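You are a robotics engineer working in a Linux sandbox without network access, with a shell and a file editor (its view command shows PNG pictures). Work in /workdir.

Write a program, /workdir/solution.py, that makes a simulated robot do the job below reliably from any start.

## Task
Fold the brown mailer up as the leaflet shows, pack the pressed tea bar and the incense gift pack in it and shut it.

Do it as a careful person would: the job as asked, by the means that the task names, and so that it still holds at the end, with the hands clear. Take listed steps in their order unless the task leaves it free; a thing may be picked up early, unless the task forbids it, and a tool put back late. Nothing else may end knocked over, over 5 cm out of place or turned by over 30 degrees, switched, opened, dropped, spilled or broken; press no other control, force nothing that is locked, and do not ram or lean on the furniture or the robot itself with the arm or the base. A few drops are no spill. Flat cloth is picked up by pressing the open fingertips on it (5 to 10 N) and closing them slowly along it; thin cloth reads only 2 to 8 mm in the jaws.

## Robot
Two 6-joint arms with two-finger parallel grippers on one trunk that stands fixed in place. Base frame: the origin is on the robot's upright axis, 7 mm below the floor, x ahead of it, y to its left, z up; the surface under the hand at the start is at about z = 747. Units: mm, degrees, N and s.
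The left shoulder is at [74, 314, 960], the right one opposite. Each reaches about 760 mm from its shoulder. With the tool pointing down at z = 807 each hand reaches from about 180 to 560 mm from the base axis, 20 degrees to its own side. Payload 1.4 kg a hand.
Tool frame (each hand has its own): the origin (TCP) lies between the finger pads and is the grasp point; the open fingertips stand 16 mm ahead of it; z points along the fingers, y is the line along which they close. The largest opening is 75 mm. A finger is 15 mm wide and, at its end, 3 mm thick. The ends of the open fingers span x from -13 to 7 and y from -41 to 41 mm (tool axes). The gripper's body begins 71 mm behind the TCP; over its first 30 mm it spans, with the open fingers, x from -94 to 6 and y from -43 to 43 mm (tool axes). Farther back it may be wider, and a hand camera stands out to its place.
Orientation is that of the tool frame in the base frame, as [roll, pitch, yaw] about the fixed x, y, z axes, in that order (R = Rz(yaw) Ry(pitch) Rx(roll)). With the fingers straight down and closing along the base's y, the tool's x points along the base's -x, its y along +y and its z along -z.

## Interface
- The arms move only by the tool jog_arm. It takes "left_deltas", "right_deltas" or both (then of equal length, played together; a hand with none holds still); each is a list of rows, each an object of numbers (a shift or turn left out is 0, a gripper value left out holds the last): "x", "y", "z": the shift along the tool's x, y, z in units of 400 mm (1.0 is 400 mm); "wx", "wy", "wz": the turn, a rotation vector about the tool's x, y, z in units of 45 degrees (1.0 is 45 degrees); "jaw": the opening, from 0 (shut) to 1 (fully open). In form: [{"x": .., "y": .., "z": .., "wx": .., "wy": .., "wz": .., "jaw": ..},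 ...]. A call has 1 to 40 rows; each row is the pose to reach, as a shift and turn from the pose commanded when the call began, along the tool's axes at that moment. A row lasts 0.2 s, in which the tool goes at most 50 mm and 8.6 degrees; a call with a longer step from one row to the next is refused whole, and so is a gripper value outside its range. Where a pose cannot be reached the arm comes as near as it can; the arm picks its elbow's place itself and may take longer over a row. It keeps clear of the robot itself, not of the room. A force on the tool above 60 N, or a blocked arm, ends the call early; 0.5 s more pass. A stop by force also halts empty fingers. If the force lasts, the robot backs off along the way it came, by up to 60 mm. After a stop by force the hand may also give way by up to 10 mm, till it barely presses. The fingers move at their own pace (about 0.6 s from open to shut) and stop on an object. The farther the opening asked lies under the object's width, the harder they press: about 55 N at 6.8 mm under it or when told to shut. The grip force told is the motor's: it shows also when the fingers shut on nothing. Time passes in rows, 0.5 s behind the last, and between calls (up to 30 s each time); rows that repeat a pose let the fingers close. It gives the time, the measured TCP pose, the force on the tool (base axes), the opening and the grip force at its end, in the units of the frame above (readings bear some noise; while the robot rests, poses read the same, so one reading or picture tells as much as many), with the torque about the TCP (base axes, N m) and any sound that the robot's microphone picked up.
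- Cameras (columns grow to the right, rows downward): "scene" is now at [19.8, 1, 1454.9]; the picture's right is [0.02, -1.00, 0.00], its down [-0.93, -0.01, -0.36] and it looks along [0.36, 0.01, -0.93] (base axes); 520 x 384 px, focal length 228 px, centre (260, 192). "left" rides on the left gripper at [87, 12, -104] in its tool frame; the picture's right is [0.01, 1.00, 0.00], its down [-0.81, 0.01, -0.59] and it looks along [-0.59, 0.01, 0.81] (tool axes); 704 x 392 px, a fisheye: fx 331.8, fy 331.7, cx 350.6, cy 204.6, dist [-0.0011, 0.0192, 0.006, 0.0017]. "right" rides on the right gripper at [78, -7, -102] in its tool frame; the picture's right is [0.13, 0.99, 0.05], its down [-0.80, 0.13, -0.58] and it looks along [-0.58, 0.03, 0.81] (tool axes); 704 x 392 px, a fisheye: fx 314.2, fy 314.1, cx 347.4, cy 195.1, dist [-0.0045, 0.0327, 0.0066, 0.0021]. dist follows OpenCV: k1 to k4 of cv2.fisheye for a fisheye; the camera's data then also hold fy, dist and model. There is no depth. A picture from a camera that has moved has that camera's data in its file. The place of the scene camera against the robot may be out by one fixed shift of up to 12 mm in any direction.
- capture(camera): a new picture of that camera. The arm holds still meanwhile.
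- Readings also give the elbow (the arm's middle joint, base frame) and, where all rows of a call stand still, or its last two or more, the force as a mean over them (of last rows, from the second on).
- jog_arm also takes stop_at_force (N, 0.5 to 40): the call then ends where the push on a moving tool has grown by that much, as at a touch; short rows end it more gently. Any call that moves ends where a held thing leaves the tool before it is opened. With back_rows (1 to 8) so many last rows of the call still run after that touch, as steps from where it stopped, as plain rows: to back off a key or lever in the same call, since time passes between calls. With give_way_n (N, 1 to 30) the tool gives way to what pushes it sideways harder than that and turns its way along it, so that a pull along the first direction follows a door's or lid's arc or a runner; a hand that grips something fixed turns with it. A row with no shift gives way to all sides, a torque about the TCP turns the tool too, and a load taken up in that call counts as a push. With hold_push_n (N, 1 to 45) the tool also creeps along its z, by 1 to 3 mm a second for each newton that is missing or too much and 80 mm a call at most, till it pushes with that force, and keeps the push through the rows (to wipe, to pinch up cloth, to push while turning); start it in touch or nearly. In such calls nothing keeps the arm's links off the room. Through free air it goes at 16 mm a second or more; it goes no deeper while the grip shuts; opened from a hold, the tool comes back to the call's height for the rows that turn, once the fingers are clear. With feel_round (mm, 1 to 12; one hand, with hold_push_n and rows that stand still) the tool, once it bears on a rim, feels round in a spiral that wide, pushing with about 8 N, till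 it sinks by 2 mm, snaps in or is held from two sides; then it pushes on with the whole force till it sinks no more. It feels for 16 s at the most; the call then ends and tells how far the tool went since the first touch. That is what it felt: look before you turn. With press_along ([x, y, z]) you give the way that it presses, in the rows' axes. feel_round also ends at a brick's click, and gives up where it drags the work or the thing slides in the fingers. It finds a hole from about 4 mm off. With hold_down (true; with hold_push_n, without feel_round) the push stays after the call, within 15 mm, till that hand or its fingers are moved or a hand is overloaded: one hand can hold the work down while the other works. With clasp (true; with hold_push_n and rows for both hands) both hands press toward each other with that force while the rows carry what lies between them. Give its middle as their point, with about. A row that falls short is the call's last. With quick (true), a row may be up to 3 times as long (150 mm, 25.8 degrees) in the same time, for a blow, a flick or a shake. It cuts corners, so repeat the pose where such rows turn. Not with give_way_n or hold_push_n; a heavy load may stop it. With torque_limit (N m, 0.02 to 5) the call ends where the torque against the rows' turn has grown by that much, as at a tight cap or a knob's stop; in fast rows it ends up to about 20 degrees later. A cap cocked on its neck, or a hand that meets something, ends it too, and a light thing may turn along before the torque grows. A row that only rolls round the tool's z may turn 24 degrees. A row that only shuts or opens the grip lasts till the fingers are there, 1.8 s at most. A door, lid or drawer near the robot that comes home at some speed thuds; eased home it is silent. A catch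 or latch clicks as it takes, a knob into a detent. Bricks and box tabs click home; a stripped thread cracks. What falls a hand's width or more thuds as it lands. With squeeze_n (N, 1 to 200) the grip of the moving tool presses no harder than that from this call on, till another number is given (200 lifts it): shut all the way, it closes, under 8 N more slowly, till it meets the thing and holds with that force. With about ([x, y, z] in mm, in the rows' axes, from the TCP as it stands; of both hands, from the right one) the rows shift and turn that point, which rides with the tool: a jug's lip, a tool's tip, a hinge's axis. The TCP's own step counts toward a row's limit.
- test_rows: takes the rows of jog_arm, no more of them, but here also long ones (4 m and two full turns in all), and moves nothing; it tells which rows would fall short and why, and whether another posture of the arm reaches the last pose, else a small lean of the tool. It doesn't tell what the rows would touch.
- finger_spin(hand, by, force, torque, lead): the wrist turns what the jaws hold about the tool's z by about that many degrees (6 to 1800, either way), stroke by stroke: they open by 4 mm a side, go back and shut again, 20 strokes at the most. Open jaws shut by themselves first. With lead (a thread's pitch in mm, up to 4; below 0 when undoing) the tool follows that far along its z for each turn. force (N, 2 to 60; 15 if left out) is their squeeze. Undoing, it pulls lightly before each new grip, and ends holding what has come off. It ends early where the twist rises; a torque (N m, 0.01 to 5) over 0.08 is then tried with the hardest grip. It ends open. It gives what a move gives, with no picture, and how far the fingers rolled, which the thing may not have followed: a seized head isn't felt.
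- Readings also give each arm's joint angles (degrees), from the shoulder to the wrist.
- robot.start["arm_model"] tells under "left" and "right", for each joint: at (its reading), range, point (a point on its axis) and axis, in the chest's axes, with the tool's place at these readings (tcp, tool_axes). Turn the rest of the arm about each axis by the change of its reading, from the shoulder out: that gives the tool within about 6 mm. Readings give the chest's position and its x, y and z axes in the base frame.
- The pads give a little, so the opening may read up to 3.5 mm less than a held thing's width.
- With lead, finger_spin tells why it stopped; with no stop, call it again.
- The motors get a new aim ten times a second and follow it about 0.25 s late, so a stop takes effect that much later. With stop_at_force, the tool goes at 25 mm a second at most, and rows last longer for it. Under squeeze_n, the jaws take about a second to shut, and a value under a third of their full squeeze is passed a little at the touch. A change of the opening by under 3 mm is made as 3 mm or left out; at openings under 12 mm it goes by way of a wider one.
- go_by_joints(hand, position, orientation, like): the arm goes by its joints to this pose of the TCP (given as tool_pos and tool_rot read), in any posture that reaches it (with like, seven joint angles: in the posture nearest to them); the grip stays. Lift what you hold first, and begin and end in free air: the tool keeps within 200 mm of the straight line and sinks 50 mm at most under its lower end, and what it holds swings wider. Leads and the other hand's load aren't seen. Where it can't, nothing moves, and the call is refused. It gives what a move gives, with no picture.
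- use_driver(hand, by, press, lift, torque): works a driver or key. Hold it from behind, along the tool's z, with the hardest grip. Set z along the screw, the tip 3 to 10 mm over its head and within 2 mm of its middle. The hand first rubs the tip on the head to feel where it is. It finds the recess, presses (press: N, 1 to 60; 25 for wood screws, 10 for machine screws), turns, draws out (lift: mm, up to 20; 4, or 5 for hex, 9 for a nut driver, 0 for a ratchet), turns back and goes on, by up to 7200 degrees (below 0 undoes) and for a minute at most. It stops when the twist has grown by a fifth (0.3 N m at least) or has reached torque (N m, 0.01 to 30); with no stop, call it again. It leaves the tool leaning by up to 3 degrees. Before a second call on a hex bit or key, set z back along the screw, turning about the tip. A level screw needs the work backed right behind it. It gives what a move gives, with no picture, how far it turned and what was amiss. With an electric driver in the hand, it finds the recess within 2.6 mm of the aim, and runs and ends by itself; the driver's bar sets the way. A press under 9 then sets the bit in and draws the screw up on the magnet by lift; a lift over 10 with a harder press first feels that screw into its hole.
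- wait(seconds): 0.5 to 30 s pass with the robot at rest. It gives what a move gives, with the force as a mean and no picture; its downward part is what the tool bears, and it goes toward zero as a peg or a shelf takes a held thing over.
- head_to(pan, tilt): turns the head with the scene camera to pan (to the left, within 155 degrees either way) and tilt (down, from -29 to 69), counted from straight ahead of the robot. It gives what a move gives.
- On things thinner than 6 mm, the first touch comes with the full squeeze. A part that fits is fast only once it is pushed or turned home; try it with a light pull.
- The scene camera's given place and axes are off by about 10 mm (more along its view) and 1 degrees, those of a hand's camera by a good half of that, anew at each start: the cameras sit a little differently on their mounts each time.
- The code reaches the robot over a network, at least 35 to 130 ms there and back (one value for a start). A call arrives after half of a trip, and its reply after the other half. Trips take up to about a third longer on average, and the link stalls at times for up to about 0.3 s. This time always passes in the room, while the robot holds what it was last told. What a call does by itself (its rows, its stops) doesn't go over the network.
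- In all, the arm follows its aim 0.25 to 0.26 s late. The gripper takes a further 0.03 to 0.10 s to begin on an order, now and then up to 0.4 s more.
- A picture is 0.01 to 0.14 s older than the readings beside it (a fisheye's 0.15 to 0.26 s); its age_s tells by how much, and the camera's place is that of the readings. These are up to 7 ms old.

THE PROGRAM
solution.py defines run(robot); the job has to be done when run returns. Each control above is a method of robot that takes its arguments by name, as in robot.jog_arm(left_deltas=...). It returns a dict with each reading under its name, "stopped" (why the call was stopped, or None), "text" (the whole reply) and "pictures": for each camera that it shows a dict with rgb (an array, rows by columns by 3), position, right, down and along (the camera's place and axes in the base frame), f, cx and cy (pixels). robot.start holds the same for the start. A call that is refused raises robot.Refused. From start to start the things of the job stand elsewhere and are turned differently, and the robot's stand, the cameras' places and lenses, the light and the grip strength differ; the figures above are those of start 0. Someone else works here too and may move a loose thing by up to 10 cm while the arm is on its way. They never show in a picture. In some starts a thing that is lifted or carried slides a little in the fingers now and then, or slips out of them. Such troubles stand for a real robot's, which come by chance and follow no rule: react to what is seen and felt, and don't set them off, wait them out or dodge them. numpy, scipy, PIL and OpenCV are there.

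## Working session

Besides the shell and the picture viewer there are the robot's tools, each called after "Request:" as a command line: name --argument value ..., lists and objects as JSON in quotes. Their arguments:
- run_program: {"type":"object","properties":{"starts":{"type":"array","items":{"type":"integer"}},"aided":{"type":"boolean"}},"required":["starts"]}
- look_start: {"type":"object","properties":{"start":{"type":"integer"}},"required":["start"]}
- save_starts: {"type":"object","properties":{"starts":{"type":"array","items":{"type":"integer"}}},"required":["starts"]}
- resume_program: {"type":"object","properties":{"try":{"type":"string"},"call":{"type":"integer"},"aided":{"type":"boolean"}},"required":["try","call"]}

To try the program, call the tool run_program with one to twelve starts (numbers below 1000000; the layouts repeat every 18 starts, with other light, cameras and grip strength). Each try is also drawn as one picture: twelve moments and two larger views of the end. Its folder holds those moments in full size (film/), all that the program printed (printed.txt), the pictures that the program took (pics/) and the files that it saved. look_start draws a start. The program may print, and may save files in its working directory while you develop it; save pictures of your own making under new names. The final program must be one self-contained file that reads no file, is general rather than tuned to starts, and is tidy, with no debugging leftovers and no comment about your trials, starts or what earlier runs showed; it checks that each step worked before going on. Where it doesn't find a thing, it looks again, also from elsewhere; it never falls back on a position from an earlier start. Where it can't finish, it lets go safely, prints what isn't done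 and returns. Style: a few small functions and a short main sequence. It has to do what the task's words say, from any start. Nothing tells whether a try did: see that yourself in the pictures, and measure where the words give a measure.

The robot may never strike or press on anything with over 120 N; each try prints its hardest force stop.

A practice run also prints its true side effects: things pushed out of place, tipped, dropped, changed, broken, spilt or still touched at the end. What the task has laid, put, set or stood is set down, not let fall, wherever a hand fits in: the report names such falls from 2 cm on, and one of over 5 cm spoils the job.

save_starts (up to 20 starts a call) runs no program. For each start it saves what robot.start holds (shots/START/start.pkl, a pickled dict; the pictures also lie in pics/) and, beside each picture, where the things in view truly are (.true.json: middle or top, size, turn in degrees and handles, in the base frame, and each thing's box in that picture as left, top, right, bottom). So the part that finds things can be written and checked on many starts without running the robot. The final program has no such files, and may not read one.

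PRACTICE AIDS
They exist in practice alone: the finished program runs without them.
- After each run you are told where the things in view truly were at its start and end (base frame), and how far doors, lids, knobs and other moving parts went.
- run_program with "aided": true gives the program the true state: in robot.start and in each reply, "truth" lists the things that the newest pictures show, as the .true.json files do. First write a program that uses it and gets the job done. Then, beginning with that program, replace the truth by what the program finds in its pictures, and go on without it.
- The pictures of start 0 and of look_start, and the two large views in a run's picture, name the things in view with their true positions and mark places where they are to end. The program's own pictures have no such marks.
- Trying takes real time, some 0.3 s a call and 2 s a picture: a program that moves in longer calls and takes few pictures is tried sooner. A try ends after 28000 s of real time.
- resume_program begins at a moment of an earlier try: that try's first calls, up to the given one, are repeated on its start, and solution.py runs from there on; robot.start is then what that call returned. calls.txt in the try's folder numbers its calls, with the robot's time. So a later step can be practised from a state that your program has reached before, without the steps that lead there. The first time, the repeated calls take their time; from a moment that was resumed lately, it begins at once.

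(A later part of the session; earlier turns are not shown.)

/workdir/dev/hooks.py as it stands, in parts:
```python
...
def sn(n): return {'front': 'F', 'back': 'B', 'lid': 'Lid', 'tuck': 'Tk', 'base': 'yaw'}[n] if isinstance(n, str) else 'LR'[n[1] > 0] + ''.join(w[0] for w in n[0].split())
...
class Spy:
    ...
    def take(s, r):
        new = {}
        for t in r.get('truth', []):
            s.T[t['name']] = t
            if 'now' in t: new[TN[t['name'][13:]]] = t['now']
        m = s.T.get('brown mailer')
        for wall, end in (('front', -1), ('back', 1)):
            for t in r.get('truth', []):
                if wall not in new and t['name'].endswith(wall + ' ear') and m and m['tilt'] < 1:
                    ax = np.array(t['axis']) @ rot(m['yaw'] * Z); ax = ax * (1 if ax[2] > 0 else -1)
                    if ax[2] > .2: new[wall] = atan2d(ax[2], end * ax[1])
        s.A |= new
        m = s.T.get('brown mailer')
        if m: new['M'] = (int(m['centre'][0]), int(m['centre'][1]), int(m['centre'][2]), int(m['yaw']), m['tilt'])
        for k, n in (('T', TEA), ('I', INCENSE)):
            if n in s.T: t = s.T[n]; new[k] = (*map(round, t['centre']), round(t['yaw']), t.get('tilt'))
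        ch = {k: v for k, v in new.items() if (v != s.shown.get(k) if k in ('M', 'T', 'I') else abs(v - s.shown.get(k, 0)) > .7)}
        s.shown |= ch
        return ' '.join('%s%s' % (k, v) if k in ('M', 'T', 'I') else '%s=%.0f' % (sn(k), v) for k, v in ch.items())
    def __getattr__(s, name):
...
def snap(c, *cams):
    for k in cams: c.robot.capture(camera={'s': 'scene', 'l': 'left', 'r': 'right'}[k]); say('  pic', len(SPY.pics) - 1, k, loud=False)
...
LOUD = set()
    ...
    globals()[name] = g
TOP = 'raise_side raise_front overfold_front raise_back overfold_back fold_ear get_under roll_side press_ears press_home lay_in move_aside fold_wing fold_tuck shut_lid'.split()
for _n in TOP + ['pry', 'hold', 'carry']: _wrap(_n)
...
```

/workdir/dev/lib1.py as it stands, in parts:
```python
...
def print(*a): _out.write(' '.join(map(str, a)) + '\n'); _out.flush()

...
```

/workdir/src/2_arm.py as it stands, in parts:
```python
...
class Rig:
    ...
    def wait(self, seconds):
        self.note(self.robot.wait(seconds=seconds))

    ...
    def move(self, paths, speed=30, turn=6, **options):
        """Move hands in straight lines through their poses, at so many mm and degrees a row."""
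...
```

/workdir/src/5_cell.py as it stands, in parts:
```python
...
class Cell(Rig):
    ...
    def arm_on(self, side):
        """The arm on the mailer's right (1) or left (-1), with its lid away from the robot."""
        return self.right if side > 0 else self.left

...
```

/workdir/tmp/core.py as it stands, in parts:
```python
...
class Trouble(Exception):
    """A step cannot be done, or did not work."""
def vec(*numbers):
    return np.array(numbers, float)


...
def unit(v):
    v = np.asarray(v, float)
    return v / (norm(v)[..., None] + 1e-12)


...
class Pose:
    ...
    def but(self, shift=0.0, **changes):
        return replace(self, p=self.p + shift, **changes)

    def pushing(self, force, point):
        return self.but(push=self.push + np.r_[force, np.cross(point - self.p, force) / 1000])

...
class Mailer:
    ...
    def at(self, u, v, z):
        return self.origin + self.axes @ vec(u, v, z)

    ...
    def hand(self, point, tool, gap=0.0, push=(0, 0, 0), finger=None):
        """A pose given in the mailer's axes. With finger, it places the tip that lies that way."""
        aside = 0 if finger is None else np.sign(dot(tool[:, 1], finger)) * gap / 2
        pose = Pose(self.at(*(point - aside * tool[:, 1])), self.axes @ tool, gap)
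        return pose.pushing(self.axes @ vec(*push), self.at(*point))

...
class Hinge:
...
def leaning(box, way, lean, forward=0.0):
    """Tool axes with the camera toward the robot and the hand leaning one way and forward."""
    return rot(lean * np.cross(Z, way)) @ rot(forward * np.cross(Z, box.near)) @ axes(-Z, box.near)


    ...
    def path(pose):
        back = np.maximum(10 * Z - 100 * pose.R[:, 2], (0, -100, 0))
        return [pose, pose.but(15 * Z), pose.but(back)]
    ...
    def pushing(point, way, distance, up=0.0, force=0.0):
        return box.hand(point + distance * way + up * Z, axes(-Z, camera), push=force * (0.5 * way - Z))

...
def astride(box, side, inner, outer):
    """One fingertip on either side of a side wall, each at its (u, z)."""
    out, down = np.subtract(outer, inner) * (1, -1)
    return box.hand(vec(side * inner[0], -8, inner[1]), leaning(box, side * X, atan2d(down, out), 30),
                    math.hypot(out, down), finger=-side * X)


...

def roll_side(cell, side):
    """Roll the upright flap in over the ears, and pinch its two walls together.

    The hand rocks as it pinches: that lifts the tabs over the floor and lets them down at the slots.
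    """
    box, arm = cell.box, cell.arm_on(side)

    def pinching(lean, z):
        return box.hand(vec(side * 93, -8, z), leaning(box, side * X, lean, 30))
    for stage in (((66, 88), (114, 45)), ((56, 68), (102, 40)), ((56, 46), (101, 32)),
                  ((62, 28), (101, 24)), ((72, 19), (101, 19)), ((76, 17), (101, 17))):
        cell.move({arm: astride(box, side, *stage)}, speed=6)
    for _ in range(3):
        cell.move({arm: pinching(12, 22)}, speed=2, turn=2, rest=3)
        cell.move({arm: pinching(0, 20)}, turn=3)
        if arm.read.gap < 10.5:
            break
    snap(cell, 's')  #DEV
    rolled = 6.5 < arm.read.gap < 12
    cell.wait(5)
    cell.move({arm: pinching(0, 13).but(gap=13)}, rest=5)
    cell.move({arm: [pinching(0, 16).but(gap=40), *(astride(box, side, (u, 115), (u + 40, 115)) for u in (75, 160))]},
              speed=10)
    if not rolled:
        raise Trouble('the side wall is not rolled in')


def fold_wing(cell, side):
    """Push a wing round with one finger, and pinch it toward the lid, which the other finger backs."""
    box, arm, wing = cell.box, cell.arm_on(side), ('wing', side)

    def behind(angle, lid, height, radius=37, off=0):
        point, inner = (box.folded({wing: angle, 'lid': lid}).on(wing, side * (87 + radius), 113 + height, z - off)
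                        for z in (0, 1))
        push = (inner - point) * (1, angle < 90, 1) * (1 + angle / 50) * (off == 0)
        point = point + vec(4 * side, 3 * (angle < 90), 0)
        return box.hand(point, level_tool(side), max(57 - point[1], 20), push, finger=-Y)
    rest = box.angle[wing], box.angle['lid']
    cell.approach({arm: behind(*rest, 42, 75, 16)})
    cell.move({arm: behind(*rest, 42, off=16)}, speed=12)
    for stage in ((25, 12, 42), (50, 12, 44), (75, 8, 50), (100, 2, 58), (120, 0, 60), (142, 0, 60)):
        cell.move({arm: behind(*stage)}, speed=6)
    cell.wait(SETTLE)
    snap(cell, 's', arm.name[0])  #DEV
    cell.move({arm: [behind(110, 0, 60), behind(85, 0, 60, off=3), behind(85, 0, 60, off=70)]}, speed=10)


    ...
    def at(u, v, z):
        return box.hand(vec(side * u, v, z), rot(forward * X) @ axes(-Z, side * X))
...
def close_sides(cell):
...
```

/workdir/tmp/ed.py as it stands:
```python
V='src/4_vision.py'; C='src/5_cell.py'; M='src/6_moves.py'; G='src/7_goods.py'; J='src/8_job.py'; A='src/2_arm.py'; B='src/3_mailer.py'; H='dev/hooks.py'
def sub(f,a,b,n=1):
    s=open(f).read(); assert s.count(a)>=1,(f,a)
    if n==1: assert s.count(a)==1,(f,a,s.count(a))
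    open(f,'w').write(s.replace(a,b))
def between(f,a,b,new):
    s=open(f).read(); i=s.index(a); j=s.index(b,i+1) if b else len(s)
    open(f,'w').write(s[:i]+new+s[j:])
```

```bash
cd /workdir && cat > oo <<'E'
#!/bin/bash
./o $1 ${2:-300} | grep -v "^good\|   gap \|^aside\|MARK\|closer\|^pick\|fold_ear\|^==" | python3 -c "
import sys,re
for l in sys.stdin:
    if '| true' in l and 'err' in l:
        a,b=l.split('| true'); a=re.sub(r'[RL][fb]e=-?\d+ ','',a); l=a+'|'+b
    l=re.sub(r' +',' ',l).replace('[ ','[').replace('pics ','p')
    print(l[:200].rstrip(),end=' ' if l.startswith('>') else '\n')
"
E
chmod +x oo; ./oo 051_start6; ./oo 051_start10
```

```text
Mon Jan 4 19:47:02 UTC 2027
#### /workdir/runs/051_start6
places [380. 4.] [426. 8.]
cal [6.9 -2.1 -2.4] [14] [0.5 0.7 0.8 0.6 0.9 0.5]
> move_aside incense gift pack @50  look 74 p25 (793, [0, 0, 0]) [421.6 -40. ] 109 err [7.6 -2. ] -0.0 |
shove right [-224. 30. 0.] [1. 0. 0.] 35 16.8
 look 84 p29 (809, [0, 0, 0]) [409.2 -13.2] 110 err [7.2 -1.2] -0.0 |
> raise_front @84 pry left [75. -54. 1.5] [1. 0. 0.] 22.1
push left [75. -54. 1.5] [1. 0. 0.] 8
 look 122 p33 (807, [0, 0, 0]) [411.2 -12.2] 110 err [7.2 -1.2] -0.1 | F=64
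carry left [25, 1] 12
 look 136 p37 (748, [0, 0, 0]) [378.4 39.7] 180 err [6.4 -1.3] 0.2 |
> overfold_front @136  look 157 p41 (760, [0, 0, 0]) [378.1 40. ] 180 err [6.1 -1. ] 0.2 | F=82
> raise_back @158  look 183 p45 (505, [0, 0, 1862]) [377.4 40. ] 180 err [5.4 -1. ] 0.2 B=-4 Lid=6 Tk=-4 | F=76 B=64 Tk=12
> overfold_back @183  look 199 p49 (538, [0, 0, 2310]) [378.1 41.3] 180 err [6.1 -1.7] 0.2 Lid=5 | F=84 B=82
carry left [-25, 1] 12
 look 213 p53 (946, [0, 0, 0]) [336. 17.6] -105 err [6. -1.4] 0.1 | B=79
carry left [-25, -1] 3
 look 226 p57 (853, [0, 0, 0]) [382.3 7.7] -90 err [6.3 -1.3] 0.3 |
 look 255 p61 (829, [0, 0, 0]) [382.4 7.7] -90 err [6.4 -1.3] 0.3 | F=80 B=71 Rfe=89 Rbe=88
 look 284 p65 (819, [0, 0, 0]) [383.3 7.6] -90 err [7.3 -1.4] 0.3 | F=77 Lfe=90 Lbe=84
> get_under 1 @285 > press_ears -1 @294  glance 313 [-6.5 4.4 0. ] -89.6 87.0 87.6
> raise_side 1 @299 > roll_side 1 @302 > press_home 1 @314  look 323 p73 (861, [0, 0, 0]) [378.5 14.2] -90 err [6.5 -1.8] -0.5 Ri=-4 | F=85 B=82 Ro=52 Rt=37 Ri=64
> press_ears -1 @325  glance 336 [-1.2 -1. 0. ] -90.6 87.0 85.8
> raise_side 1 @330 > roll_side 1 @332 > press_home 1 @344  look 353 p80 (889, [0, 0, 0]) [378.7 5.4] -92 err [6.7 -1.6] -0.0 Rt=-12 Ri=15 | Rt=33 Ri=76 Lfe=76 Lbe=73
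> press_ears -1 @355  glance 325 [-1.3 -1. 0. ] -92.1 87.0 86.3
> raise_side 1 @360 > roll_side 1 @362 > press_home 1 @374  look 383 p87 (883, [0, 0, 0]) [380.4 6.3] -93 err [6.4 -1.7] -0.6 Rt=-7 Ri=14 | Lid=-2 Lbe=75
> press_ears -1 @385  glance 326 [-1.2 -1.1 0. ] -92.6 87.0 85.3
> raise_side 1 @390 > roll_side 1 @392 > press_home 1 @404  look 413 p94 (920, [0, 0, 0]) [384.2 24.1] -96 err [6.2 -1.9] -0.3 Rt=-13 Ri=18 | F=83 Ri=70 Lfe=89 Lbe=80
Traceback (most recent call last):
 File "solution.py", line 1861, in run
 trial(c)
 ~~~~~^^^
 File "solution.py", line 1903, in trial
 steps(c); c.park(); c.wait(20); snap(c,'s')
 ~~~~~^^^
 File "solution.py", line 1897, in steps
 say('==', name, 't', c.reply['clock']); step(c)
 ~~~~^^^
 File "solution.py", line 1729, in close_sides
 raise Trouble('the tabs of a side wall do not go into their slots')
<run_path>.Trouble: the tabs of a side wall do not go into their slots

END 413 | true F=83 B=82 Lid=-3 Tk=12 Rfe=89 Rbe=88 Ro=52 Rt=33 Ri=70 Lfe=89 Lbe=80
Mon Jan 4 19:47:02 UTC 2027
#### /workdir/runs/051_start10
places [384. 0.] [438. 0.]
cal [8.1 -6. -1.8] [14] [1.9 0.4 1.4 1.1 1.4 0.9]
> move_aside pressed tea bar @47 > move_aside incense gift pack @69  look 91 p28 (785, [0, 2, 0]) [418.5 -40.4] -146 err [9.5 -6.4] -0.9 |
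> raise_front @92 pry right [30. -54. 1.5] [1. 0. 0.] 35.1
push left [30. -54. 1.5] [1. 0. 0.] 8
 look 129 p32 (785, [0, 0, 0]) [417.2 -39. ] -146 err [9.2 -7. ] -0.7 | F=52
carry left [-25, 1] 9
 look 143 p36 (804, [0, 0, 0]) [386.8 21.4] -180 err [8.8 -5.6] -1.0 |
> overfold_front @143  look 164 p40 (770, [0, 0, 0]) [387.5 21.9] -180 err [9.5 -5.1] -0.1 | F=82
> raise_back @165  look 190 p44 (547, [0, 0, 2121]) [386.7 21.2] -180 err [7.7 -4.8] -0.2 Lid=5 | F=78 B=63 Tk=12
> overfold_back @190  look 206 p48 (512, [0, 0, 2438]) [388.1 24.4] -180 err [8.1 -5.6] -1.3 | F=87 B=80 Rfe=-9 Lfe=-9
carry left [-25, 1] 12
 look 220 p52 (861, [0, 0, 132]) [340.9 15.6] -105 err [8.9 -5.4] -0.4 | B=79
carry left [-25, -1] 3
 look 233 p56 (908, [0, 0, 0]) [392.9 3.5] -90 err [8.9 -6.5] -0.7 |
 look 262 p60 (860, [0, 0, 0]) [393.8 3.3] -90 err [9.8 -5.7] -0.7 | F=84 B=70 Rfe=89 Rbe=88
 look 291 p64 (841, [0, 0, 0]) [394.3 3.8] -90 err [9.3 -6.2] -0.7 | F=81 Lfe=91 Lbe=86
> get_under 1 @292 > press_ears -1 @301  glance 474 [2.4 8.7 0. ] -91.1 86.5 83.5
> raise_side 1 @306 > roll_side 1 @309 > press_home 1 @321 322 r[168. -17.3 102.7] F[-1 -2 2] g39.9/0 | heard: click, click
 look 330 p72 (903, [0, 0, 0]) [396.9 11.2] -92 err [9.9 -6.8] -0.6 | F=89 B=89 Ro=90 Rt=90 Ri=89
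> get_under -1 @331 > press_home 1 @340  glance 431 [-0.4 -13. 0. ] -92.1 87.0 88.4
> raise_side -1 @345 > roll_side -1 @347 > press_home -1 @359 362 l[-80.3 -22.6 61.7] F[-2 -4 24] g39.9/0 | Lt=91 Li=89 Lo=90 heard: click, click
 look 368 p80 (905, [0, 0, 0]) [397.8 -1.7] -92 err [9.8 -5.7] -1.2 | Lbe=90 Lo=90 Lt=90 Li=89
> lay_in pressed tea bar 18 @369  look 388 p85 (952, [0, 0, 0]) [396. -2.8] -92 err [10. -5.8] -0.5 |
packed at [14.6 26.1 0. ]
> lay_in incense gift pack -4 @392  look 411 p91 (1006, [0, 0, 0]) [399. -3.5] -93 err [9. -6.5] -1.1 |
packed at [-13.7 -14.7 0. ]
> press_home -1 @415 > fold_wing 1 @419  look 437 p98 (924, [0, 20, 0]) [399.3 -4.5] -93 err [10.3 -6.5] -0.9 | Rw=86
> press_home 1 @437 > fold_wing -1 @441  look 459 p104 (774, [0, 11, 0]) [398.3 -3.4] -92 err [10.3 -6.4] -0.5 | Lw=88
> fold_tuck @460  look 480 p108 (801, [0, 2, 0]) [399.8 -3.4] -92 err [9.8 -6.4] -0.5 | Tk=55 Lt=93 Li=86
> shut_lid @481 496 r[-14. 13.1 115.6] F[-1 -1 2] g31.2/1 | Tk=146 Lt=93 Lid=21 M(390, 4, 750, -91, 0) T(415, -12, 760, -90, 0) I(369, 17, 760, -91, 0) stopped in row 3 (right hand): the held thing left the tool; the
 look 515 p114 (868, [0, 261, 42]) [396.1 -1.2] -93 err [10.1 -6.2] -0.4 Rw=-6 Lt=-5 Li=5 | B=91 Lid=91 Tk=89 Rw=89 Lt=95
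END 519 | true F=89 B=91 Lid=91 Tk=89 Rfe=90 Rbe=90 Ro=90 Rt=90 Ri=89 Rw=89 Lfe=90 Lbe=90 Lo=90 Lt=95 Li=85 Lw=88
```

```bash
cd /workdir && ./a 051_start6 285 320 | sed 's/T([^)]*)//;s/I([^)]*)//'; echo; ./a 051_start17 334 358| sed 's/T([^)]*)//;s/I([^)]*)//'; echo;  ./a 051_start17 300 319| sed 's/T([^)]*)//;s/I([^)]*)//'
```

```text
285 | 
MARK ears 285
== roll the side walls over them t 665.5
> get_under 1 @285
286 l[-199. -61. 89.9] F[1 1 0] g50.1/0 r[235.4 -12.3 48.8] F[0 0 1] g0.0/33 | 
287 l[-36.1 -61.2 89.6] F[-2 -3 -1] g50.1/0 r[235.5 -12.1 48.7] F[0 1 1] g0.0/33 | 
289 l[-35.7 -60.7 28.9] F[0 -1 1] g2.1/52 r[232.2 -15.5 1.9] F[0 -1 0] g0.0/32 | F=85 M(373, 9, 744, -89, 0)
290 l[-39.9 -62.6 39.5] F[2 1 0] g2.1/52 | F=83 Lo=4 M(371, 11, 756, -90, 5)
 pic 69 r
292 r[205.4 -13. 2.5] F[1 0 -1] g0.0/32 | 
293 l[-36.2 -61.6 100.4] F[-1 0 -2] g50.1/0 | Ri=2 Rt=3 Ro=4 Lo=1 M(371, 13, 750, -90, 5)
294 l[-175. -60.9 129.9] F[2 1 0] g50.1/0 | 
> press_ears -1 @294
295 l[-167.7 6.1 102. ] F[0 -1 1] g59.0/0 | M(371, 14, 749, -90, 5)
296 l[-78.1 2. 68.7] F[-1 0 1] g59.0/0 | 
297 l[-80. -7. 52.] F[-1 -5 20] g36.1/0 | Lbe=87 Ro=6 B=89 M(371, 14, 744, -90, 0)
 glance 313 [-6.5 4.4 0. ] -89.6 87.0 87.6
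> raise_side 1 @299
300 r[114.8 -10.5 98.7] F[0 0 -2] g0.0/33 | Ri=6 Rt=7 Ro=78
301 r[104.1 -7.5 86.2] F[2 1 0] g34.8/0 | Ri=9 Rt=11 Ro=90 Rfe=90 Rbe=90
302 l[-73.1 1.3 53.6] F[-1 -4 19] g25.4/0 | Rw=-6 B=92 F=87
> roll_side 1 @302
303 r[92.7 -4.9 67.2] F[4 -2 2] g64.1/0 | Rt=15 Ri=42 Lbe=89 Rw=-4 F=85
304 r[79.4 -3. 57.9] F[4 -2 2] g54.0/0 | Ri=71
305 r[79.2 -0.6 45.1] F[2 -1 3] g46.3/0 | Ri=100 M(372, 14, 744, -90, 0)
306 r[81.6 0.8 33.5] F[1 -1 3] g38.6/0 | Ri=121 Rw=-3 M(371, 14, 744, -90, 0)
307 r[85.8 0.7 25.8] F[1 0 3] g28.2/1 | Ri=137 Rt=15 Lbe=90
308 r[86.4 0.3 25.1] F[0 -1 5] g25.5/6 | Rt=18
309 r[92.7 -0.3 26.7] F[-6 3 1] g13.4/44 | Ri=128 Rt=43
310 r[95.3 0.2 25.6] F[2 0 1] g8.1/52 | Ri=124 Rt=56 Rw=-2 M(371, 15, 744, -90, 0)
 pic 72 s
312 | Ri=122 Rt=57 Rw=-2
313 r[93.5 -2. 17.1] F[0 0 3] g13.3/1 | Ri=121 Rt=53
314 r[179.2 -10.7 113.9] F[-1 2 2] g39.5/0 | Rw=-3 Rt=41 Lid=-1
> press_home 1 @314
315 r[167.8 -19.1 101.4] F[2 0 0] g39.5/0 | Rt=38 M(371, 14, 744, -90, 0)
316 r[78.8 -22.7 73. ] F[0 1 0] g39.5/0 | Rt=37 Ri=83
317 r[80.6 -23.6 62.8] F[0 -2 23] g39.3/0 | Rt=69 Ri=57 Rfe=89 Ro=89 Rw=-1
318 l[-144.3 14.1 138.5] F[0 -1 -1] g25.7/0 r[146.4 -19.4 150.2] F[-1 0 -2] g39.5/0 | Ri=64 Rt=37 Lbe=84 Ro=52 Rbe=88 B=82 M(372, 16, 744, -90, 0)
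319 l[-199.7 15.2 131.8] F[2 -3 0] g25.7/0 r[199.2 -19. 141.2] F[-1 -2 -1] g39.5/0 | 
320 l[-280. 31.8 150.6] F[0 1 -1] g75.0/0 r[280.2 26.1 149.7] F[0 -1 -1] g75.0/0 | 
 look 323 pics 73 (861, [0, 0, 0]) [378.5 14.2] -90 err [6.5 -1.8] -0.5 Ri=-4 Lfe=7 | true F=85 B=82 Ro=52 Rt=37 Ri=64

334 r[175. -55.5 130.3] F[-2 3 0] g49.9/0 | M(408, -3, 738, -90, 2)
> press_home 1 @334
335 r[168.3 -19.3 100.6] F[0 0 1] g40.1/0 | M(408, -4, 738, -90, 2)
336 r[78.2 -19.9 73. ] F[1 0 1] g40.1/0 | 
337 r[80.4 -24.4 58.4] F[1 -3 23] g39.8/0 | Rt=92 Lo=6 M(408, -4, 736, -90, 1)
 glance 329 [1.7 -8.5 0. ] -90.5 86.7 89.3
> raise_side -1 @339
340 l[-114.9 -10.2 98.9] F[-1 -1 -2] g0.0/45 | Li=5 Lt=6 Lo=78 Lfe=88 Lbe=88 F=89
341 l[-105.6 -5.5 85.8] F[-1 2 -1] g34.1/0 | Li=8 Lt=10 Lo=90 Lfe=90 Lbe=90 B=89 M(408, -4, 736, -90, 0)
> roll_side -1 @341
342 l[-92.2 -3.8 67.6] F[-3 -1 2] g64.3/0 | Lt=41 Li=14 M(408, -4, 735, -90, 0)
343 l[-80. -2.1 58.1] F[-2 -3 3] g54.0/0 | Lt=68 Li=12
344 l[-79.6 -0.1 43.7] F[-3 -3 2] g47.3/1 | Lt=98 Li=11
345 l[-82.8 1.8 34.4] F[-1 -1 3] g37.2/1 | Li=35 Lt=99
346 l[-86.8 2. 25.9] F[0 0 2] g27.4/1 | Li=55
347 l[-88.3 1.1 25.6] F[0 -2 8] g23.8/7 | Li=60 Lt=99 M(408, -5, 735, -90, 0)
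348 l[-94.1 1.4 27.8] F[7 3 2] g12.2/55 | Li=110 Lo=90 Lt=67
349 l[-95.7 1.6 26.8] F[-2 -1 4] g8.4/58 | Li=108 Lt=72
 pic 79 s
351 | 
352 l[-96.1 -7.3 12.4] F[0 1 1] g13.4/0 | Li=109 Lt=70
353 l[-180.4 -9. 115.3] F[1 1 0] g40.3/0 | 
> press_home -1 @353
354 l[-167.3 -17.4 102.5] F[1 -2 1] g40.3/0 | 
355 l[-79.1 -19.2 73. ] F[-1 -1 1] g40.3/0 | 
356 l[-81.1 -25.2 60.7] F[-1 -1 22] g40.3/0 | Li=108
357 l[-146.1 -17.7 151.1] F[1 0 -1] g40.3/0 r[138.6 -18.6 150.6] F[0 0 -1] g40.1/0 | Lt=55 Li=62 Rt=91 Lo=52 Lfe=88 Lbe=86 M(408, -5, 735, -91, 0)
358 l[-199. -17.7 141.1] F[0 -1 0] g40.3/0 r[201.3 -17.4 142.7] F[-1 -2 0] g40.1/0 | 

301 r[114. -8.8 98.1] F[1 -1 0] g0.0/43 | Ri=6 Rt=7 Ro=78 Rbe=88
302 r[104. -5.5 86.8] F[2 1 0] g35.0/0 | Ri=8 Rt=10 Ro=90 Rbe=90
303 l[-70.8 -1.7 52.7] F[-1 -1 18] g25.0/0 | Lbe=87 F=90 B=91 M(407, 12, 736, -89, 0)
> roll_side 1 @303
304 r[89.7 -3.3 71.8] F[2 -2 3] g64.8/0 | Rt=35 Ri=14 M(407, 12, 735, -89, 0)
305 r[78.4 -2.5 58.8] F[2 -2 2] g54.0/0 | Rt=66 Ri=13
306 r[77.1 -0.4 44.5] F[3 -2 2] g47.3/0 | Rt=96 Ri=11
307 r[79. 1.1 33.8] F[1 -1 2] g38.9/1 | Ri=34 Rt=99
308 r[83.4 1.3 27.3] F[1 -1 2] g29.0/1 | Ri=52
309 r[86. -0.8 23.6] F[4 -3 11] g19.4/24 | Ri=82 Rt=82
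310 r[98.8 -3.7 23.9] F[-8 2 1] g12.0/55 | Ri=110 Ro=90 Rt=67 Lfe=81 Lbe=80 M(405, 5, 735, -90, 0)
311 r[100.2 -3.9 23. ] F[4 -1 3] g8.4/58 | Ri=107 Ro=90 Rt=73
 pic 71 s
313 | 
314 r[99.4 -7.8 11.4] F[1 0 0] g12.5/0 | Ro=90 Ri=102 Rt=77 Lfe=80 Lbe=80
315 r[179.6 -8.9 114.2] F[-2 3 1] g40.3/0 | Lid=-1
> press_home 1 @315
316 r[168.7 -17.2 101.2] F[0 -1 0] g40.3/0 | Rt=78 Ri=102
317 r[77.7 -18.5 72.3] F[0 1 1] g40.3/0 | 
318 r[81.6 -24.2 57. ] F[0 1 22] g40.3/0 | Rt=92 Ri=89 heard: click, click
319 l[-140.8 10.3 138.4] F[0 0 -1] g25.9/0 r[147.2 -17.4 150.3] F[0 0 1] g40.3/0 | Rt=90 M(406, 4, 735, -90, 0)
```

```bash
cd /workdir && cat > a <<'E'
#!/bin/bash
awk -v a=$2 -v b=$3 '$1+0>0{n=$1} n>=a&&n<=b' /workdir/runs/$1*/all.txt | cut -c1-220 | sed 's/  */ /g;s/\[ /[/g' | if [ -z "$4" ]; then sed 's/ T([^)]*)//;s/ I([^)]*)//'; else cat; fi
E
./a 051_start17 371 385; echo; ./a 051_start17 400 414; echo; ./a 051_start0 346 360; echo; ./a 051_start0 384 398; echo;  ./a 051_start10 310 322; echo;  ./a 051_start10 348 362
```

```text
371 l[-94.2 -7.1 63.7] F[-1 -1 -2] g64.8/0 | Lo=68 Lbe=87
372 l[-85.1 -5.9 50.2] F[-3 -3 2] g54.0/0 | Lo=80 Lbe=88
373 l[-83. -5.9 39.2] F[-2 -1 1] g47.3/1 | Li=69 Lt=57 Lo=82 Lfe=89
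374 l[-82.9 -5.5 26.9] F[-2 -2 0] g39.6/1 | Li=77 Lo=86 Lt=66 Lbe=89
375 l[-88.1 -5.3 20.4] F[-1 -1 1] g27.6/0 | Li=85 Lo=88 Lt=75
376 l[-89.6 -6.1 18. ] F[0 0 2] g25.9/0 | Li=87 Lfe=89 Lt=77
377 l[-98.2 -9.6 18.2] F[10 3 1] g12.0/52 | Lo=90 Li=110 Lt=68 Ro=90 M(407, -2, 735, -90, 0)
378 l[-99.8 -9.9 18.5] F[-3 -1 1] g8.4/58 | Lt=71 M(407, -1, 736, -90, 0)
 pic 86 s
380 | Ro=90
381 l[-98.1 -9.5 11.5] F[-1 0 1] g13.4/0 | Lt=69 M(407, -1, 735, -90, 0)
382 l[-180.6 -9. 114.9] F[1 2 -1] g40.3/0 | 
> press_home -1 @382
383 l[-168. -16.5 102.8] F[1 -3 -1] g40.3/0 | Li=109
384 l[-78.9 -20.8 74. ] F[0 -2 1] g40.3/0 | 
385 l[-81. -25.4 61. ] F[-2 -1 24] g40.3/0 | 

400 l[-94.3 -8.2 63.6] F[-2 -1 -2] g64.8/0 | Lo=68 Lbe=87
401 l[-85. -6.5 51.3] F[-2 0 0] g54.0/0 | Lo=80 Lbe=89
402 l[-83.7 -5.9 39. ] F[-2 -2 1] g47.3/1 | Li=70 Lt=57 Lo=82 Lfe=89
403 l[-83.5 -5.6 27.8] F[-2 -1 1] g39.6/0 | Li=78 Lo=86 Lt=65
404 l[-88.2 -5.3 20.6] F[-2 -1 1] g28.8/0 | Li=84 Lo=88 Lt=74 Lbe=89
405 l[-89.5 -5.9 17.7] F[1 0 1] g25.0/1 | Li=87 Lfe=89 Lt=76
406 l[-100.1 -9.2 18.6] F[9 3 0] g12.0/52 | Lo=90 Li=110 Lt=67 Ro=90 M(405, 3, 735, -90, 0)
407 l[-101.4 -8.8 19. ] F[-5 -3 3] g8.4/58 | Li=107 Lt=73 Ro=90 M(405, 3, 736, -90, 1)
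 pic 93 s
409 | 
410 l[-99.8 -8.3 12.3] F[0 1 2] g13.4/0 | Li=104 Lt=76 M(405, 3, 735, -90, 0)
411 l[-179.6 -8.7 115.2] F[1 2 0] g40.3/0 | 
> press_home -1 @411
412 l[-168.5 -17.2 101.6] F[1 -1 0] g40.3/0 | Lt=76 Li=103
413 l[-78. -20. 72.9] F[-1 -1 1] g40.3/0 | 
414 l[-82. -23.7 58.9] F[1 -2 22] g40.3/0 | Lt=92 Li=89 heard: click, click

346 r[90.7 -6. 67.3] F[2 -2 2] g63.9/0 | Rt=40 Ri=13 Lfe=91 Lbe=87
347 r[80.9 -6.3 55.2] F[2 -2 3] g53.6/0 | Rt=72 Ri=12
348 r[78.4 -4.4 43.4] F[3 -1 3] g44.9/1 | Rt=98 Ri=13 Rbe=90
349 r[79.8 -2.2 34.9] F[2 -2 3] g38.4/1 | Ri=34
350 r[83.6 -0.9 27.9] F[1 -1 4] g28.7/0 | Ri=53
351 r[85.5 -1.3 26.4] F[-1 -1 6] g24.0/2 | Ri=60
352 r[96.6 -4.6 27.7] F[-6 3 5] g12.9/50 | Ri=109 Ro=90 Rt=67 Rfe=90 Lfe=87 Lbe=83 M(403, 6, 749, -92, 0)
353 r[98.4 -3.9 27. ] F[5 -4 6] g8.8/28 | Ro=90 Rt=71
 pic 85 s
355 | 
356 r[97.6 -8.7 10.3] F[0 1 0] g12.8/0 | Ro=90 Ri=105 Rt=74
357 r[179.7 -8.9 115.7] F[-1 1 0] g39.6/0 | Rt=75
> press_home 1 @357
358 r[168.3 -18.4 101.9] F[-1 0 0] g39.6/0 | Ri=104
359 r[78.4 -20.2 73.5] F[0 1 1] g39.6/0 | 
360 r[80.6 -24.2 60. ] F[1 0 22] g39.4/0 | Rt=90 Ri=90 heard: click, click

384 l[-90.5 -3.9 71.1] F[-2 -2 3] g64.4/0 | Lt=37 Li=14
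385 l[-79.6 -4.2 58. ] F[-2 -2 3] g53.6/1 | Lt=67 Li=13
386 l[-79.3 -3.4 43.6] F[-1 -2 3] g46.8/0 | Lt=98 Li=11
387 l[-81.7 -1.2 35. ] F[-1 -1 4] g38.2/0 | Li=32 Lt=99
388 l[-86.1 0. 28.9] F[-2 -2 2] g28.1/1 | Li=52
389 l[-87.3 -0.3 26.6] F[1 -2 5] g24.1/1 | Li=58
390 l[-94.1 -1.7 28.7] F[6 5 6] g12.8/48 | Li=110 Lo=90 Lt=65 M(402, -6, 749, -92, 0)
391 l[-96.6 -1.1 27.6] F[-2 -1 3] g8.5/47 | Li=109 Lt=71 F=88 B=87 M(403, -5, 749, -92, 0)
 pic 93 s
393 | 
394 l[-96.7 -7.9 12.2] F[0 0 1] g12.6/1 | Lt=70
395 l[-179.4 -8.7 114.5] F[1 2 0] g40.0/0 | Lt=55 Li=62 B=88 Lo=52 Lfe=88 Lbe=85
> press_home -1 @395
396 l[-169.1 -17.5 101.3] F[0 0 -1] g40.0/0 | 
397 l[-78.4 -19.8 73.5] F[0 1 1] g40.0/0 | 
398 l[-80.1 -22.9 61.6] F[0 -2 22] g40.0/0 | Li=79 Lfe=90 Lt=41 Lo=54 Lbe=91

310 r[88.9 -4.5 70.5] F[1 -2 3] g65.0/1 | Rt=38 Ri=14
311 r[79.7 -4.6 56.3] F[2 -1 2] g54.0/0 | Rt=70 Ri=12
312 r[78.9 -2.2 43.2] F[3 -2 2] g46.7/1 | Rt=98 Ri=11
313 r[80.2 -0.3 34.7] F[0 0 1] g40.7/1 | Ri=30 Rt=99
314 r[85.8 0.1 28.5] F[3 -1 4] g28.1/2 | Ri=52
315 r[87.8 -0.2 26.1] F[0 -1 5] g23.6/3 | Ri=59
316 r[94.4 -1.6 28.4] F[-6 3 4] g12.9/58 | Ri=104 Ro=90 Rt=71 M(388, 18, 750, -91, 0)
317 r[96.7 -1.4 26.6] F[3 -2 5] g8.7/60 | Ri=101 Ro=90 Rt=79 M(388, 17, 750, -91, 0)
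 pic 71 s
319 | 
320 r[97.1 -7.3 10.9] F[0 0 1] g12.5/0 | Ro=90 Ri=99 Rt=80
321 r[180.6 -9.4 115.5] F[-1 1 0] g39.9/0 | 
> press_home 1 @321
322 r[168. -17.3 102.7] F[-1 -2 2] g39.9/0 | heard: click, click

348 l[-87.8 -4.6 70.8] F[-1 -3 3] g64.2/0 | Lt=38 Li=14
349 l[-80.3 -4.2 57.7] F[-2 -1 3] g54.3/0 | Lt=65 Li=13
350 l[-80.2 -2.8 42.9] F[-1 -1 2] g46.4/1 | Lt=97 Li=11
351 l[-82.2 -0.5 34. ] F[-1 -1 1] g39.5/1 | Li=31 Lt=99
352 l[-87.3 0.3 27.4] F[-2 -2 3] g28.1/1 | Li=52
353 l[-88.8 0.2 26. ] F[-1 0 4] g23.6/2 | Li=59 Lfe=90
354 l[-94.2 -1.2 26.7] F[4 4 7] g12.9/43 | Li=104 Lo=90 Lt=71 M(388, 4, 750, -91, 0)
355 l[-96.6 0.2 26.4] F[-3 -2 6] g8.7/57 | Lo=90 Lt=77 F=89
 pic 79 s
357 | 
358 l[-97. -8.5 10.8] F[0 1 1] g12.5/0 | Lo=90 Li=101 Lt=78
359 l[-180.5 -9.4 117. ] F[1 2 1] g40.3/0 | Li=100
> press_home -1 @359
360 l[-169. -18.1 102.8] F[0 0 1] g40.3/0 | Lt=80
361 l[-78.1 -20.4 74. ] F[-1 0 1] g40.3/0 | 
362 l[-80.3 -22.6 61.7] F[-2 -4 24] g39.9/0 | Lt=91 Li=89 Lo=90 heard: click, click
```

```bash
cd /workdir; python3 - <<'E'
import sys; sys.path.insert(0,'tmp')
from ed import *
between(M,"def roll_side(","def fold_wing",'''def roll_side(cell, side):
    """Roll the upright flap in over the ears, and pinch its two walls together.

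    The hand rocks outward as it pinches, which lifts the tabs over the floor.
    """
    box, arm = cell.box, cell.arm_on(side)

    def pinching(lean, z):
        return box.hand(vec(side * 93, -8, z), leaning(box, side * X, lean, 30))
    for stage in (((66, 88), (114, 45)), ((56, 68), (102, 40)), ((56, 46), (101, 32)),
                  ((62, 28), (101, 24)), ((72, 19), (101, 19)), ((76, 17), (101, 17))):
        cell.move({arm: astride(box, side, *stage)}, speed=6)
    for _ in range(3):
        cell.move({arm: pinching(12, 22)}, speed=2, turn=2, rest=3)
        cell.move({arm: pinching(0, 20)}, turn=3)
        if 6.5 < arm.read.gap < 10.5:
            return
    raise Trouble('the side wall is not rolled in')


def sink_tabs(cell, side):
    """Rock the pinch inward: the inner fingertip draws the inner wall down, and its tabs into their slots."""
    box, arm, squeeze = cell.box, cell.arm_on(side), 32.0
    low, high = vec(side * 90, -4, 25), vec(side * 100, -24, 60)
    outward = squeeze * side * box.axes @ X

    def rocked(lean, slack=0.0):
        tool = leaning(box, side * X, -lean, 30)
        return box.hand(low, tool, abs((high - low) @ tool[:, 1]) + slack, finger=-side * X)
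    for lean in (4, 10, 16, 22):
        pose = rocked(lean).pushing(outward - 12 * Z, box.at(*low)).pushing(-outward, box.at(*high))
        cell.move({arm: pose.but(gap=0)}, turn=1.5, squeeze_n=squeeze)
    snap(cell, 's')  #DEV
    cell.wait(5)
    cell.move({arm: rocked(18, 10).but(-4 * unit(outward))}, speed=2, squeeze_n=200)
    cell.move({arm: [astride(box, side, (u, z), (u + 42, z)) for u, z in ((75, 35), (75, 115), (160, 115))]}, speed=10)


''')
sub(J,"        roll_side(cell, side)\n","        roll_side(cell, side)\n        sink_tabs(cell, side)\n")
sub(H,"TOP = 'raise_side","TOP = 'sink_tabs raise_side")
sub(H,"else '%s=%.0f' % (sn(k), v) for k, v in ch.items())","else ('%s=%.1f' if k[0] in ('top', 'inner') else '%s=%.0f') % (sn(k), v) for k, v in ch.items())")
E
cat > dev/roll.py <<'E'
def trial(c):
    LOUD.update({'sink_tabs','press_home'})
    global TRIES
    TRIES=2
    close_sides(c)
E
./mk roll 051_start6 ears
```

```text
resume 051_start6 285
```

Request:
resume_program --try "051_start6" --call 285 --aided true

```text
start 6: the program ran to its end; ended at 825 s after 77 calls; force stops 0; side effects: none; picture: runs/052_start6/film.png
truly, at the start (base frame, mm): brown mailer middle [414.0, -38.0, 744.0], turned 109.0 degrees; pressed tea bar middle [328.0, -416.0, 751.0], turned 93.0 degrees; brown mailer inside top [411.0, -40.0, 745.0], turned 109.0 degrees; incense gift pack middle [479.0, 216.0, 751.0], turned -154.0 degrees; brown mailer left lid wing middle [293.0, -195.0, 744.0], turned to 0.0 degrees (shut 90.0, open 0.0); brown mailer left back ear middle [375.0, -177.0, 744.0], turned to 0.0 degrees (shut 90.0, open 0.0); brown mailer lid middle [258.0, -92.0, 744.0], turned to -0.0 degrees (shut 90.0, open 0.0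); brown mailer left wall top middle [467.0, -191.0, 744.0], turned to 0.0 degrees (shut 90.0, open 0.0); brown mailer left outer wall middle [456.0, -159.0, 744.0], turned to -0.0 degrees (shut 90.0, open 0.0); brown mailer left inner wall middle [477.0, -221.0, 744.0], turned to 0.0 degrees (shut 90.0, open 0.0); brown mailer back wall middle [335.0, -66.0, 744.0], turned to -0.0 degrees (shut 90.0, open 0.0); brown mailer tuck flap middle [184.0, -118.0, 744.0], turned to -0.0 degrees (shut 90.0, open 0.0); brown mailer left front ear middle [531.0, -124.0, 744.0], turned to -0.0 degrees (shut 90.0, open 0.0); leaflet middle [637.0, -280.0, 875.0], turned -114.0 degrees; brown mailer right lid wing middle [222.0, 10.0, 744.0], turned to 0.0 degrees (shut 90.0, open 0.0); brown mailer right back ear middle [298.0, 47.0, 744.0], turned to 0.0 degrees (shut 90.0, open 0.0)
truly, at the end (base frame, mm): brown mailer middle [370.0, 5.0, 744.0], turned -94.0 degrees; pressed tea bar middle [328.0, -416.0, 751.0], turned 93.0 degrees; brown mailer inside top [374.0, 4.0, 745.0], turned -94.0 degrees; incense gift pack middle [366.0, 409.0, 751.0], turned -179.0 degrees; brown mailer right lid wing middle [433.0, -109.0, 855.0], turned to -1.4 degrees (shut 90.0, open 0.0); brown mailer right wall top middle [360.0, -130.0, 794.0], turned to 35.1 degrees (shut 90.0, open 0.0); brown mailer left inner wall middle [383.0, 197.0, 746.0], turned to 0.4 degrees (shut 90.0, open 0.0); brown mailer right inner wall middle [362.0, -103.0, 807.0], turned to 72.9 degrees (shut 90.0, open 0.0); brown mailer left lid wing middle [447.0, 108.0, 855.0], turned to 0.3 degrees (shut 90.0, open 0.0); brown mailer left wall top middle [381.0, 165.0, 745.0], turned to 0.5 degrees (shut 90.0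, open 0.0); brown mailer right outer wall middle [362.0, -112.0, 767.0], turned to 52.0 degrees (shut 90.0, open 0.0); brown mailer right back ear middle [398.0, -93.0, 775.0], turned to 87.8 degrees (shut 90.0, open 0.0); brown mailer left outer wall middle [379.0, 132.0, 744.0], turned to 0.8 degrees (shut 90.0, open 0.0); brown mailer left back ear middle [413.0, 106.0, 775.0], turned to 67.8 degrees (shut 90.0, open 0.0); brown mailer right front ear middle [330.0, -88.0, 774.0], turned to 88.8 degrees (shut 90.0, open 0.0); brown mailer left front ear middle [343.0, 109.0, 774.0], turned to 72.9 degrees (shut 90.0, open 0.0)
truly, parts that move: brown mailer left lid wing turns from 90 (shut) to 0 (open) degrees: 0 at the start, 0 to 0.3 on the way, 0.3 at the end; brown mailer left back ear turns from 90 (shut) to 0 (open) degrees: 0 at the start, -7.6 to 141 on the way, 67.8 at the end; brown mailer lid turns from 90 (shut) to 0 (open) degrees: -0 at the start, -6.5 to 0.3 on the way, -0.8 at the end; brown mailer left wall top turns from 90 (shut) to 0 (open) degrees: 0 at the start, 0 to 0.6 on the way, 0.5 at the end; brown mailer left outer wall turns from 90 (shut) to 0 (open) degrees: -0 at the start, -0 to 5.1 on the way, 0.8 at the end; brown mailer left inner wall turns from 90 (shut) to 0 (open) degrees: 0 at the start, 0 to 0.4 on the way, 0.4 at the end; brown mailer back wall turns from 90 (shut) to 0 (open) degrees: -0 at the start, -0.1 to 139.7 on the way, 91 at the end; brown mailer tuck flap turns from 90 (shut) to 0 (open) degrees: -0 at the start, -0 to 32.9 on the way, 12 at the end
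```

```bash
cd /workdir; ./a 052 306 362 | grep -v "^>"
```

```text
306 r[79.1 -0.7 44.6] F[2 -2 2] g47.1/0 | Ri=79.9
307 r[81.5 0.3 32.6] F[3 0 1] g38.4/0 | Ri=105.1 Rt=32.6
308 r[85.8 -0. 24.3] F[2 -1 3] g28.9/1 | Ri=121.9 Rt=31.8
309 r[87.1 -0.9 21.9] F[0 0 3] g25.0/1 | Ri=127.3
310 r[92.9 -1.8 22.5] F[-7 4 -3] g13.7/42 | Rt=45.5 Rw=-2
311 r[95.5 -2.5 22. ] F[1 0 0] g8.3/38 | Ri=122.9 Rt=56.4
312 r[100. -3.6 20.5] F[-1 1 8] g9.4/31 | Ri=121.0 Rt=58.5 Rw=-1 M(372, 13, 744, -90, 0)
313 r[96.2 -4.1 20.9] F[2 -3 10] g12.3/35 | Ri=119.9 Rt=59.7 Lfe=94 Lbe=89 M(371, 14, 744, -91, 0)
314 r[97.7 -4.8 21.2] F[3 -2 10] g16.2/34 | Ri=118.9 Rt=60.7 M(370, 14, 744, -91, 0)
315 r[99. -6. 21.7] F[5 0 11] g20.3/35 | Ri=117.9 Rt=61.8 Lfe=95 M(370, 15, 744, -92, 0)
 pic 4 s
317 | Ri=117.2 Rt=62.5
318 r[94.7 -4.8 26. ] F[-2 1 -1] g28.9/0 | Ri=118.3 Rt=56.0 Lbe=89
319 r[181.2 -9.3 114.8] F[0 1 0] g42.1/0 | Rt=35.4 Ri=72.8 Lid=-1 Ro=52
320 r[167.4 -18.3 101.1] F[0 -2 0] g39.1/0 | 
321 r[78.3 -21.2 74. ] F[0 0 1] g39.1/0 | Ri=79.4 Rfe=89 Rt=36.1 Ro=50 Rbe=88
322 r[80.7 -22.5 62.6] F[1 -4 24] g38.9/0 | Ri=88.2 Rfe=97 Rt=33.1 Rbe=90
323 l[-144.6 11.3 138.9] F[1 0 -1] g26.1/0 r[145.3 -18.2 150.6] F[-1 1 0] g39.1/0 | Ri=72.9 Lbe=84 Lfe=90 Rfe=89 Rbe=88 F=85 B=82 M(371, 15, 744, -92, 0)
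324 l[-199.1 11.9 131.5] F[1 -2 0] g26.1/0 r[199.4 -18.4 141.5] F[-2 -2 -1] g39.1/0 | 
325 l[-280. 31.4 149.7] F[0 0 -1] g74.5/0 r[279.6 27.5 150.3] F[2 -1 -1] g75.0/0 | 
 look 328 pics 5 (847, [0, 0, 0]) [377.9 13.5] -92 err [6.9 -1.5] -0.5 Rt=7 Ri=9 Lfe=8 | true F=85 B=82 Tk=12 Rfe=89 Rbe=88 Ro=51 Rt=33 Ri=73 Lfe=90 Lbe=84
329 r[246.1 -14.1 10.9] F[0 -2 0] g0.0/36 | 
331 l[-167.6 2.2 95.3] F[1 1 1] g40.0/0 | 
332 l[-76.7 2.2 63.7] F[-1 0 1] g40.0/0 | 
333 l[-79.2 -1.4 50. ] F[-1 -5 19] g31.1/0 | Lbe=85 F=87 B=88
 glance 332 [-1.7 -1.1 0. ] -92.6 87.0 86.6
336 r[97.6 -8.6 62.8] F[2 -1 1] g72.7/0 | Ro=61
337 l[-79. 0.7 53.2] F[-1 -4 18] g27.0/0 | Lfe=88 Ro=60 F=89 B=90
338 r[92.8 -8.9 62.5] F[0 1 -2] g64.7/0 | Ro=68 M(372, 15, 744, -93, 0)
339 r[84.2 -7.5 51.3] F[2 -2 1] g53.8/0 | Ro=81 Rbe=89
340 r[81.7 -6.3 38. ] F[2 -2 2] g45.2/1 | Ri=86.4 Rt=40.4 Ro=86
341 r[82.4 -5.7 27.3] F[2 -1 1] g38.5/0 | Ri=99.2 Ro=86 Rt=44.5
342 r[87.2 -5.6 20.8] F[1 0 1] g26.7/0 | Ri=110.7 Ro=89 Rt=48.8
343 r[87.9 -6.3 17.4] F[-1 -1 1] g24.4/0 | Ri=112.7 Rt=49.6
344 r[103.4 -11.6 17.4] F[-9 4 0] g11.8/52 | Ro=90 Rfe=90 Ri=123.0 Rt=53.5 Rbe=90 Lbe=70 Lfe=78 M(369, 4, 744, -93, 0)
345 r[105.4 -10.5 20.1] F[5 -2 3] g8.3/51 | Ri=120.8 Rt=58.7 Lbe=70 M(369, 4, 746, -93, 1)
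346 r[110.2 -11. 18. ] F[3 -1 9] g9.9/34 | Ri=119.0 Rt=60.6 M(370, 4, 745, -93, 1)
347 r[107.4 -10.5 19.2] F[4 -3 10] g13.7/35 | Ri=117.1 Rt=62.6 M(369, 4, 746, -94, 1)
348 r[108.5 -11.1 21.4] F[5 -2 11] g17.8/35 | Ri=115.0 Rt=64.9 M(369, 5, 747, -94, 2)
349 r[109.7 -11.5 23.9] F[7 -3 13] g22.0/35 | Ri=113.3 Rt=66.6 Lo=3 M(369, 5, 749, -94, 3)
 pic 11 s
351 | Ri=112.1 Rt=67.9 M(369, 5, 748, -94, 2)
352 r[101. -6.3 25.6] F[-2 -1 -1] g30.2/0 | Ri=113.0 Rt=57.8 Lbe=69 Lfe=77 Lo=4 F=90 M(370, 5, 750, -94, 3)
353 r[179.8 -9.8 114.8] F[-2 1 0] g41.6/0 | Lo=5 Rt=38.7 Ri=72.9 Ro=52 Rfe=89 B=91 M(370, 5, 753, -94, 5)
354 r[167.6 -18.8 101.3] F[-1 -1 2] g41.6/0 | Rbe=88 M(370, 5, 752, -94, 5)
355 r[77.5 -19.2 74.7] F[1 0 1] g41.6/0 | Ri=78.7 Lbe=67 Lfe=76 Rt=40.7 Ro=58 Lo=3 F=88 M(370, 5, 748, -94, 2)
356 r[81.4 -21. 60.1] F[0 0 22] g41.6/0 | Ri=92.1 Lbe=63 Lfe=73 Rfe=91 Rt=27.5 Ro=60 Lo=1 Rbe=89 M(370, 5, 744, -94, 0)
357 l[-148.3 8.3 136. ] F[0 -1 -1] g27.2/0 r[146.2 -16. 150.8] F[-1 1 -2] g41.6/0 | Ri=72.9 Rt=35.1 Lbe=68 Ro=52 Rfe=89 Rbe=88 F=85 B=82
358 l[-200. 5.5 129.1] F[2 -3 0] g27.2/0 r[200.5 -15.3 142.7] F[-1 -2 1] g41.6/0 | 
359 l[-279.9 17.3 149.5] F[-2 -1 -1] g74.9/0 r[278.5 41.9 149.4] F[0 -1 0] g74.6/0 | 
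 look 362 pics 12 (878, [0, 0, 0]) [376.1 2.9] -94 err [6.1 -2.1] -0.2 Ri=9 Lfe=23 Lbe=12 | true Rt=35 Lfe=73 Lbe=68
Traceback (most recent call last):
 File "solution.py", line 1873, in run
 trial(c)
 ~~~~~^^^
 File "solution.py", line 1918, in trial
 close_sides(c)
 ~~~~~~~~~~~^^^
 File "solution.py", line 1741, in close_sides
 raise Trouble('the tabs of a side wall do not go into their slots')
<run_path>.Trouble: the tabs of a side wall do not go into their slots

END 362 | true F=85 B=82 Tk=12 Rfe=89 Rbe=88 Ro=52 Rt=35 Ri=73 Lfe=73 Lbe=68
```

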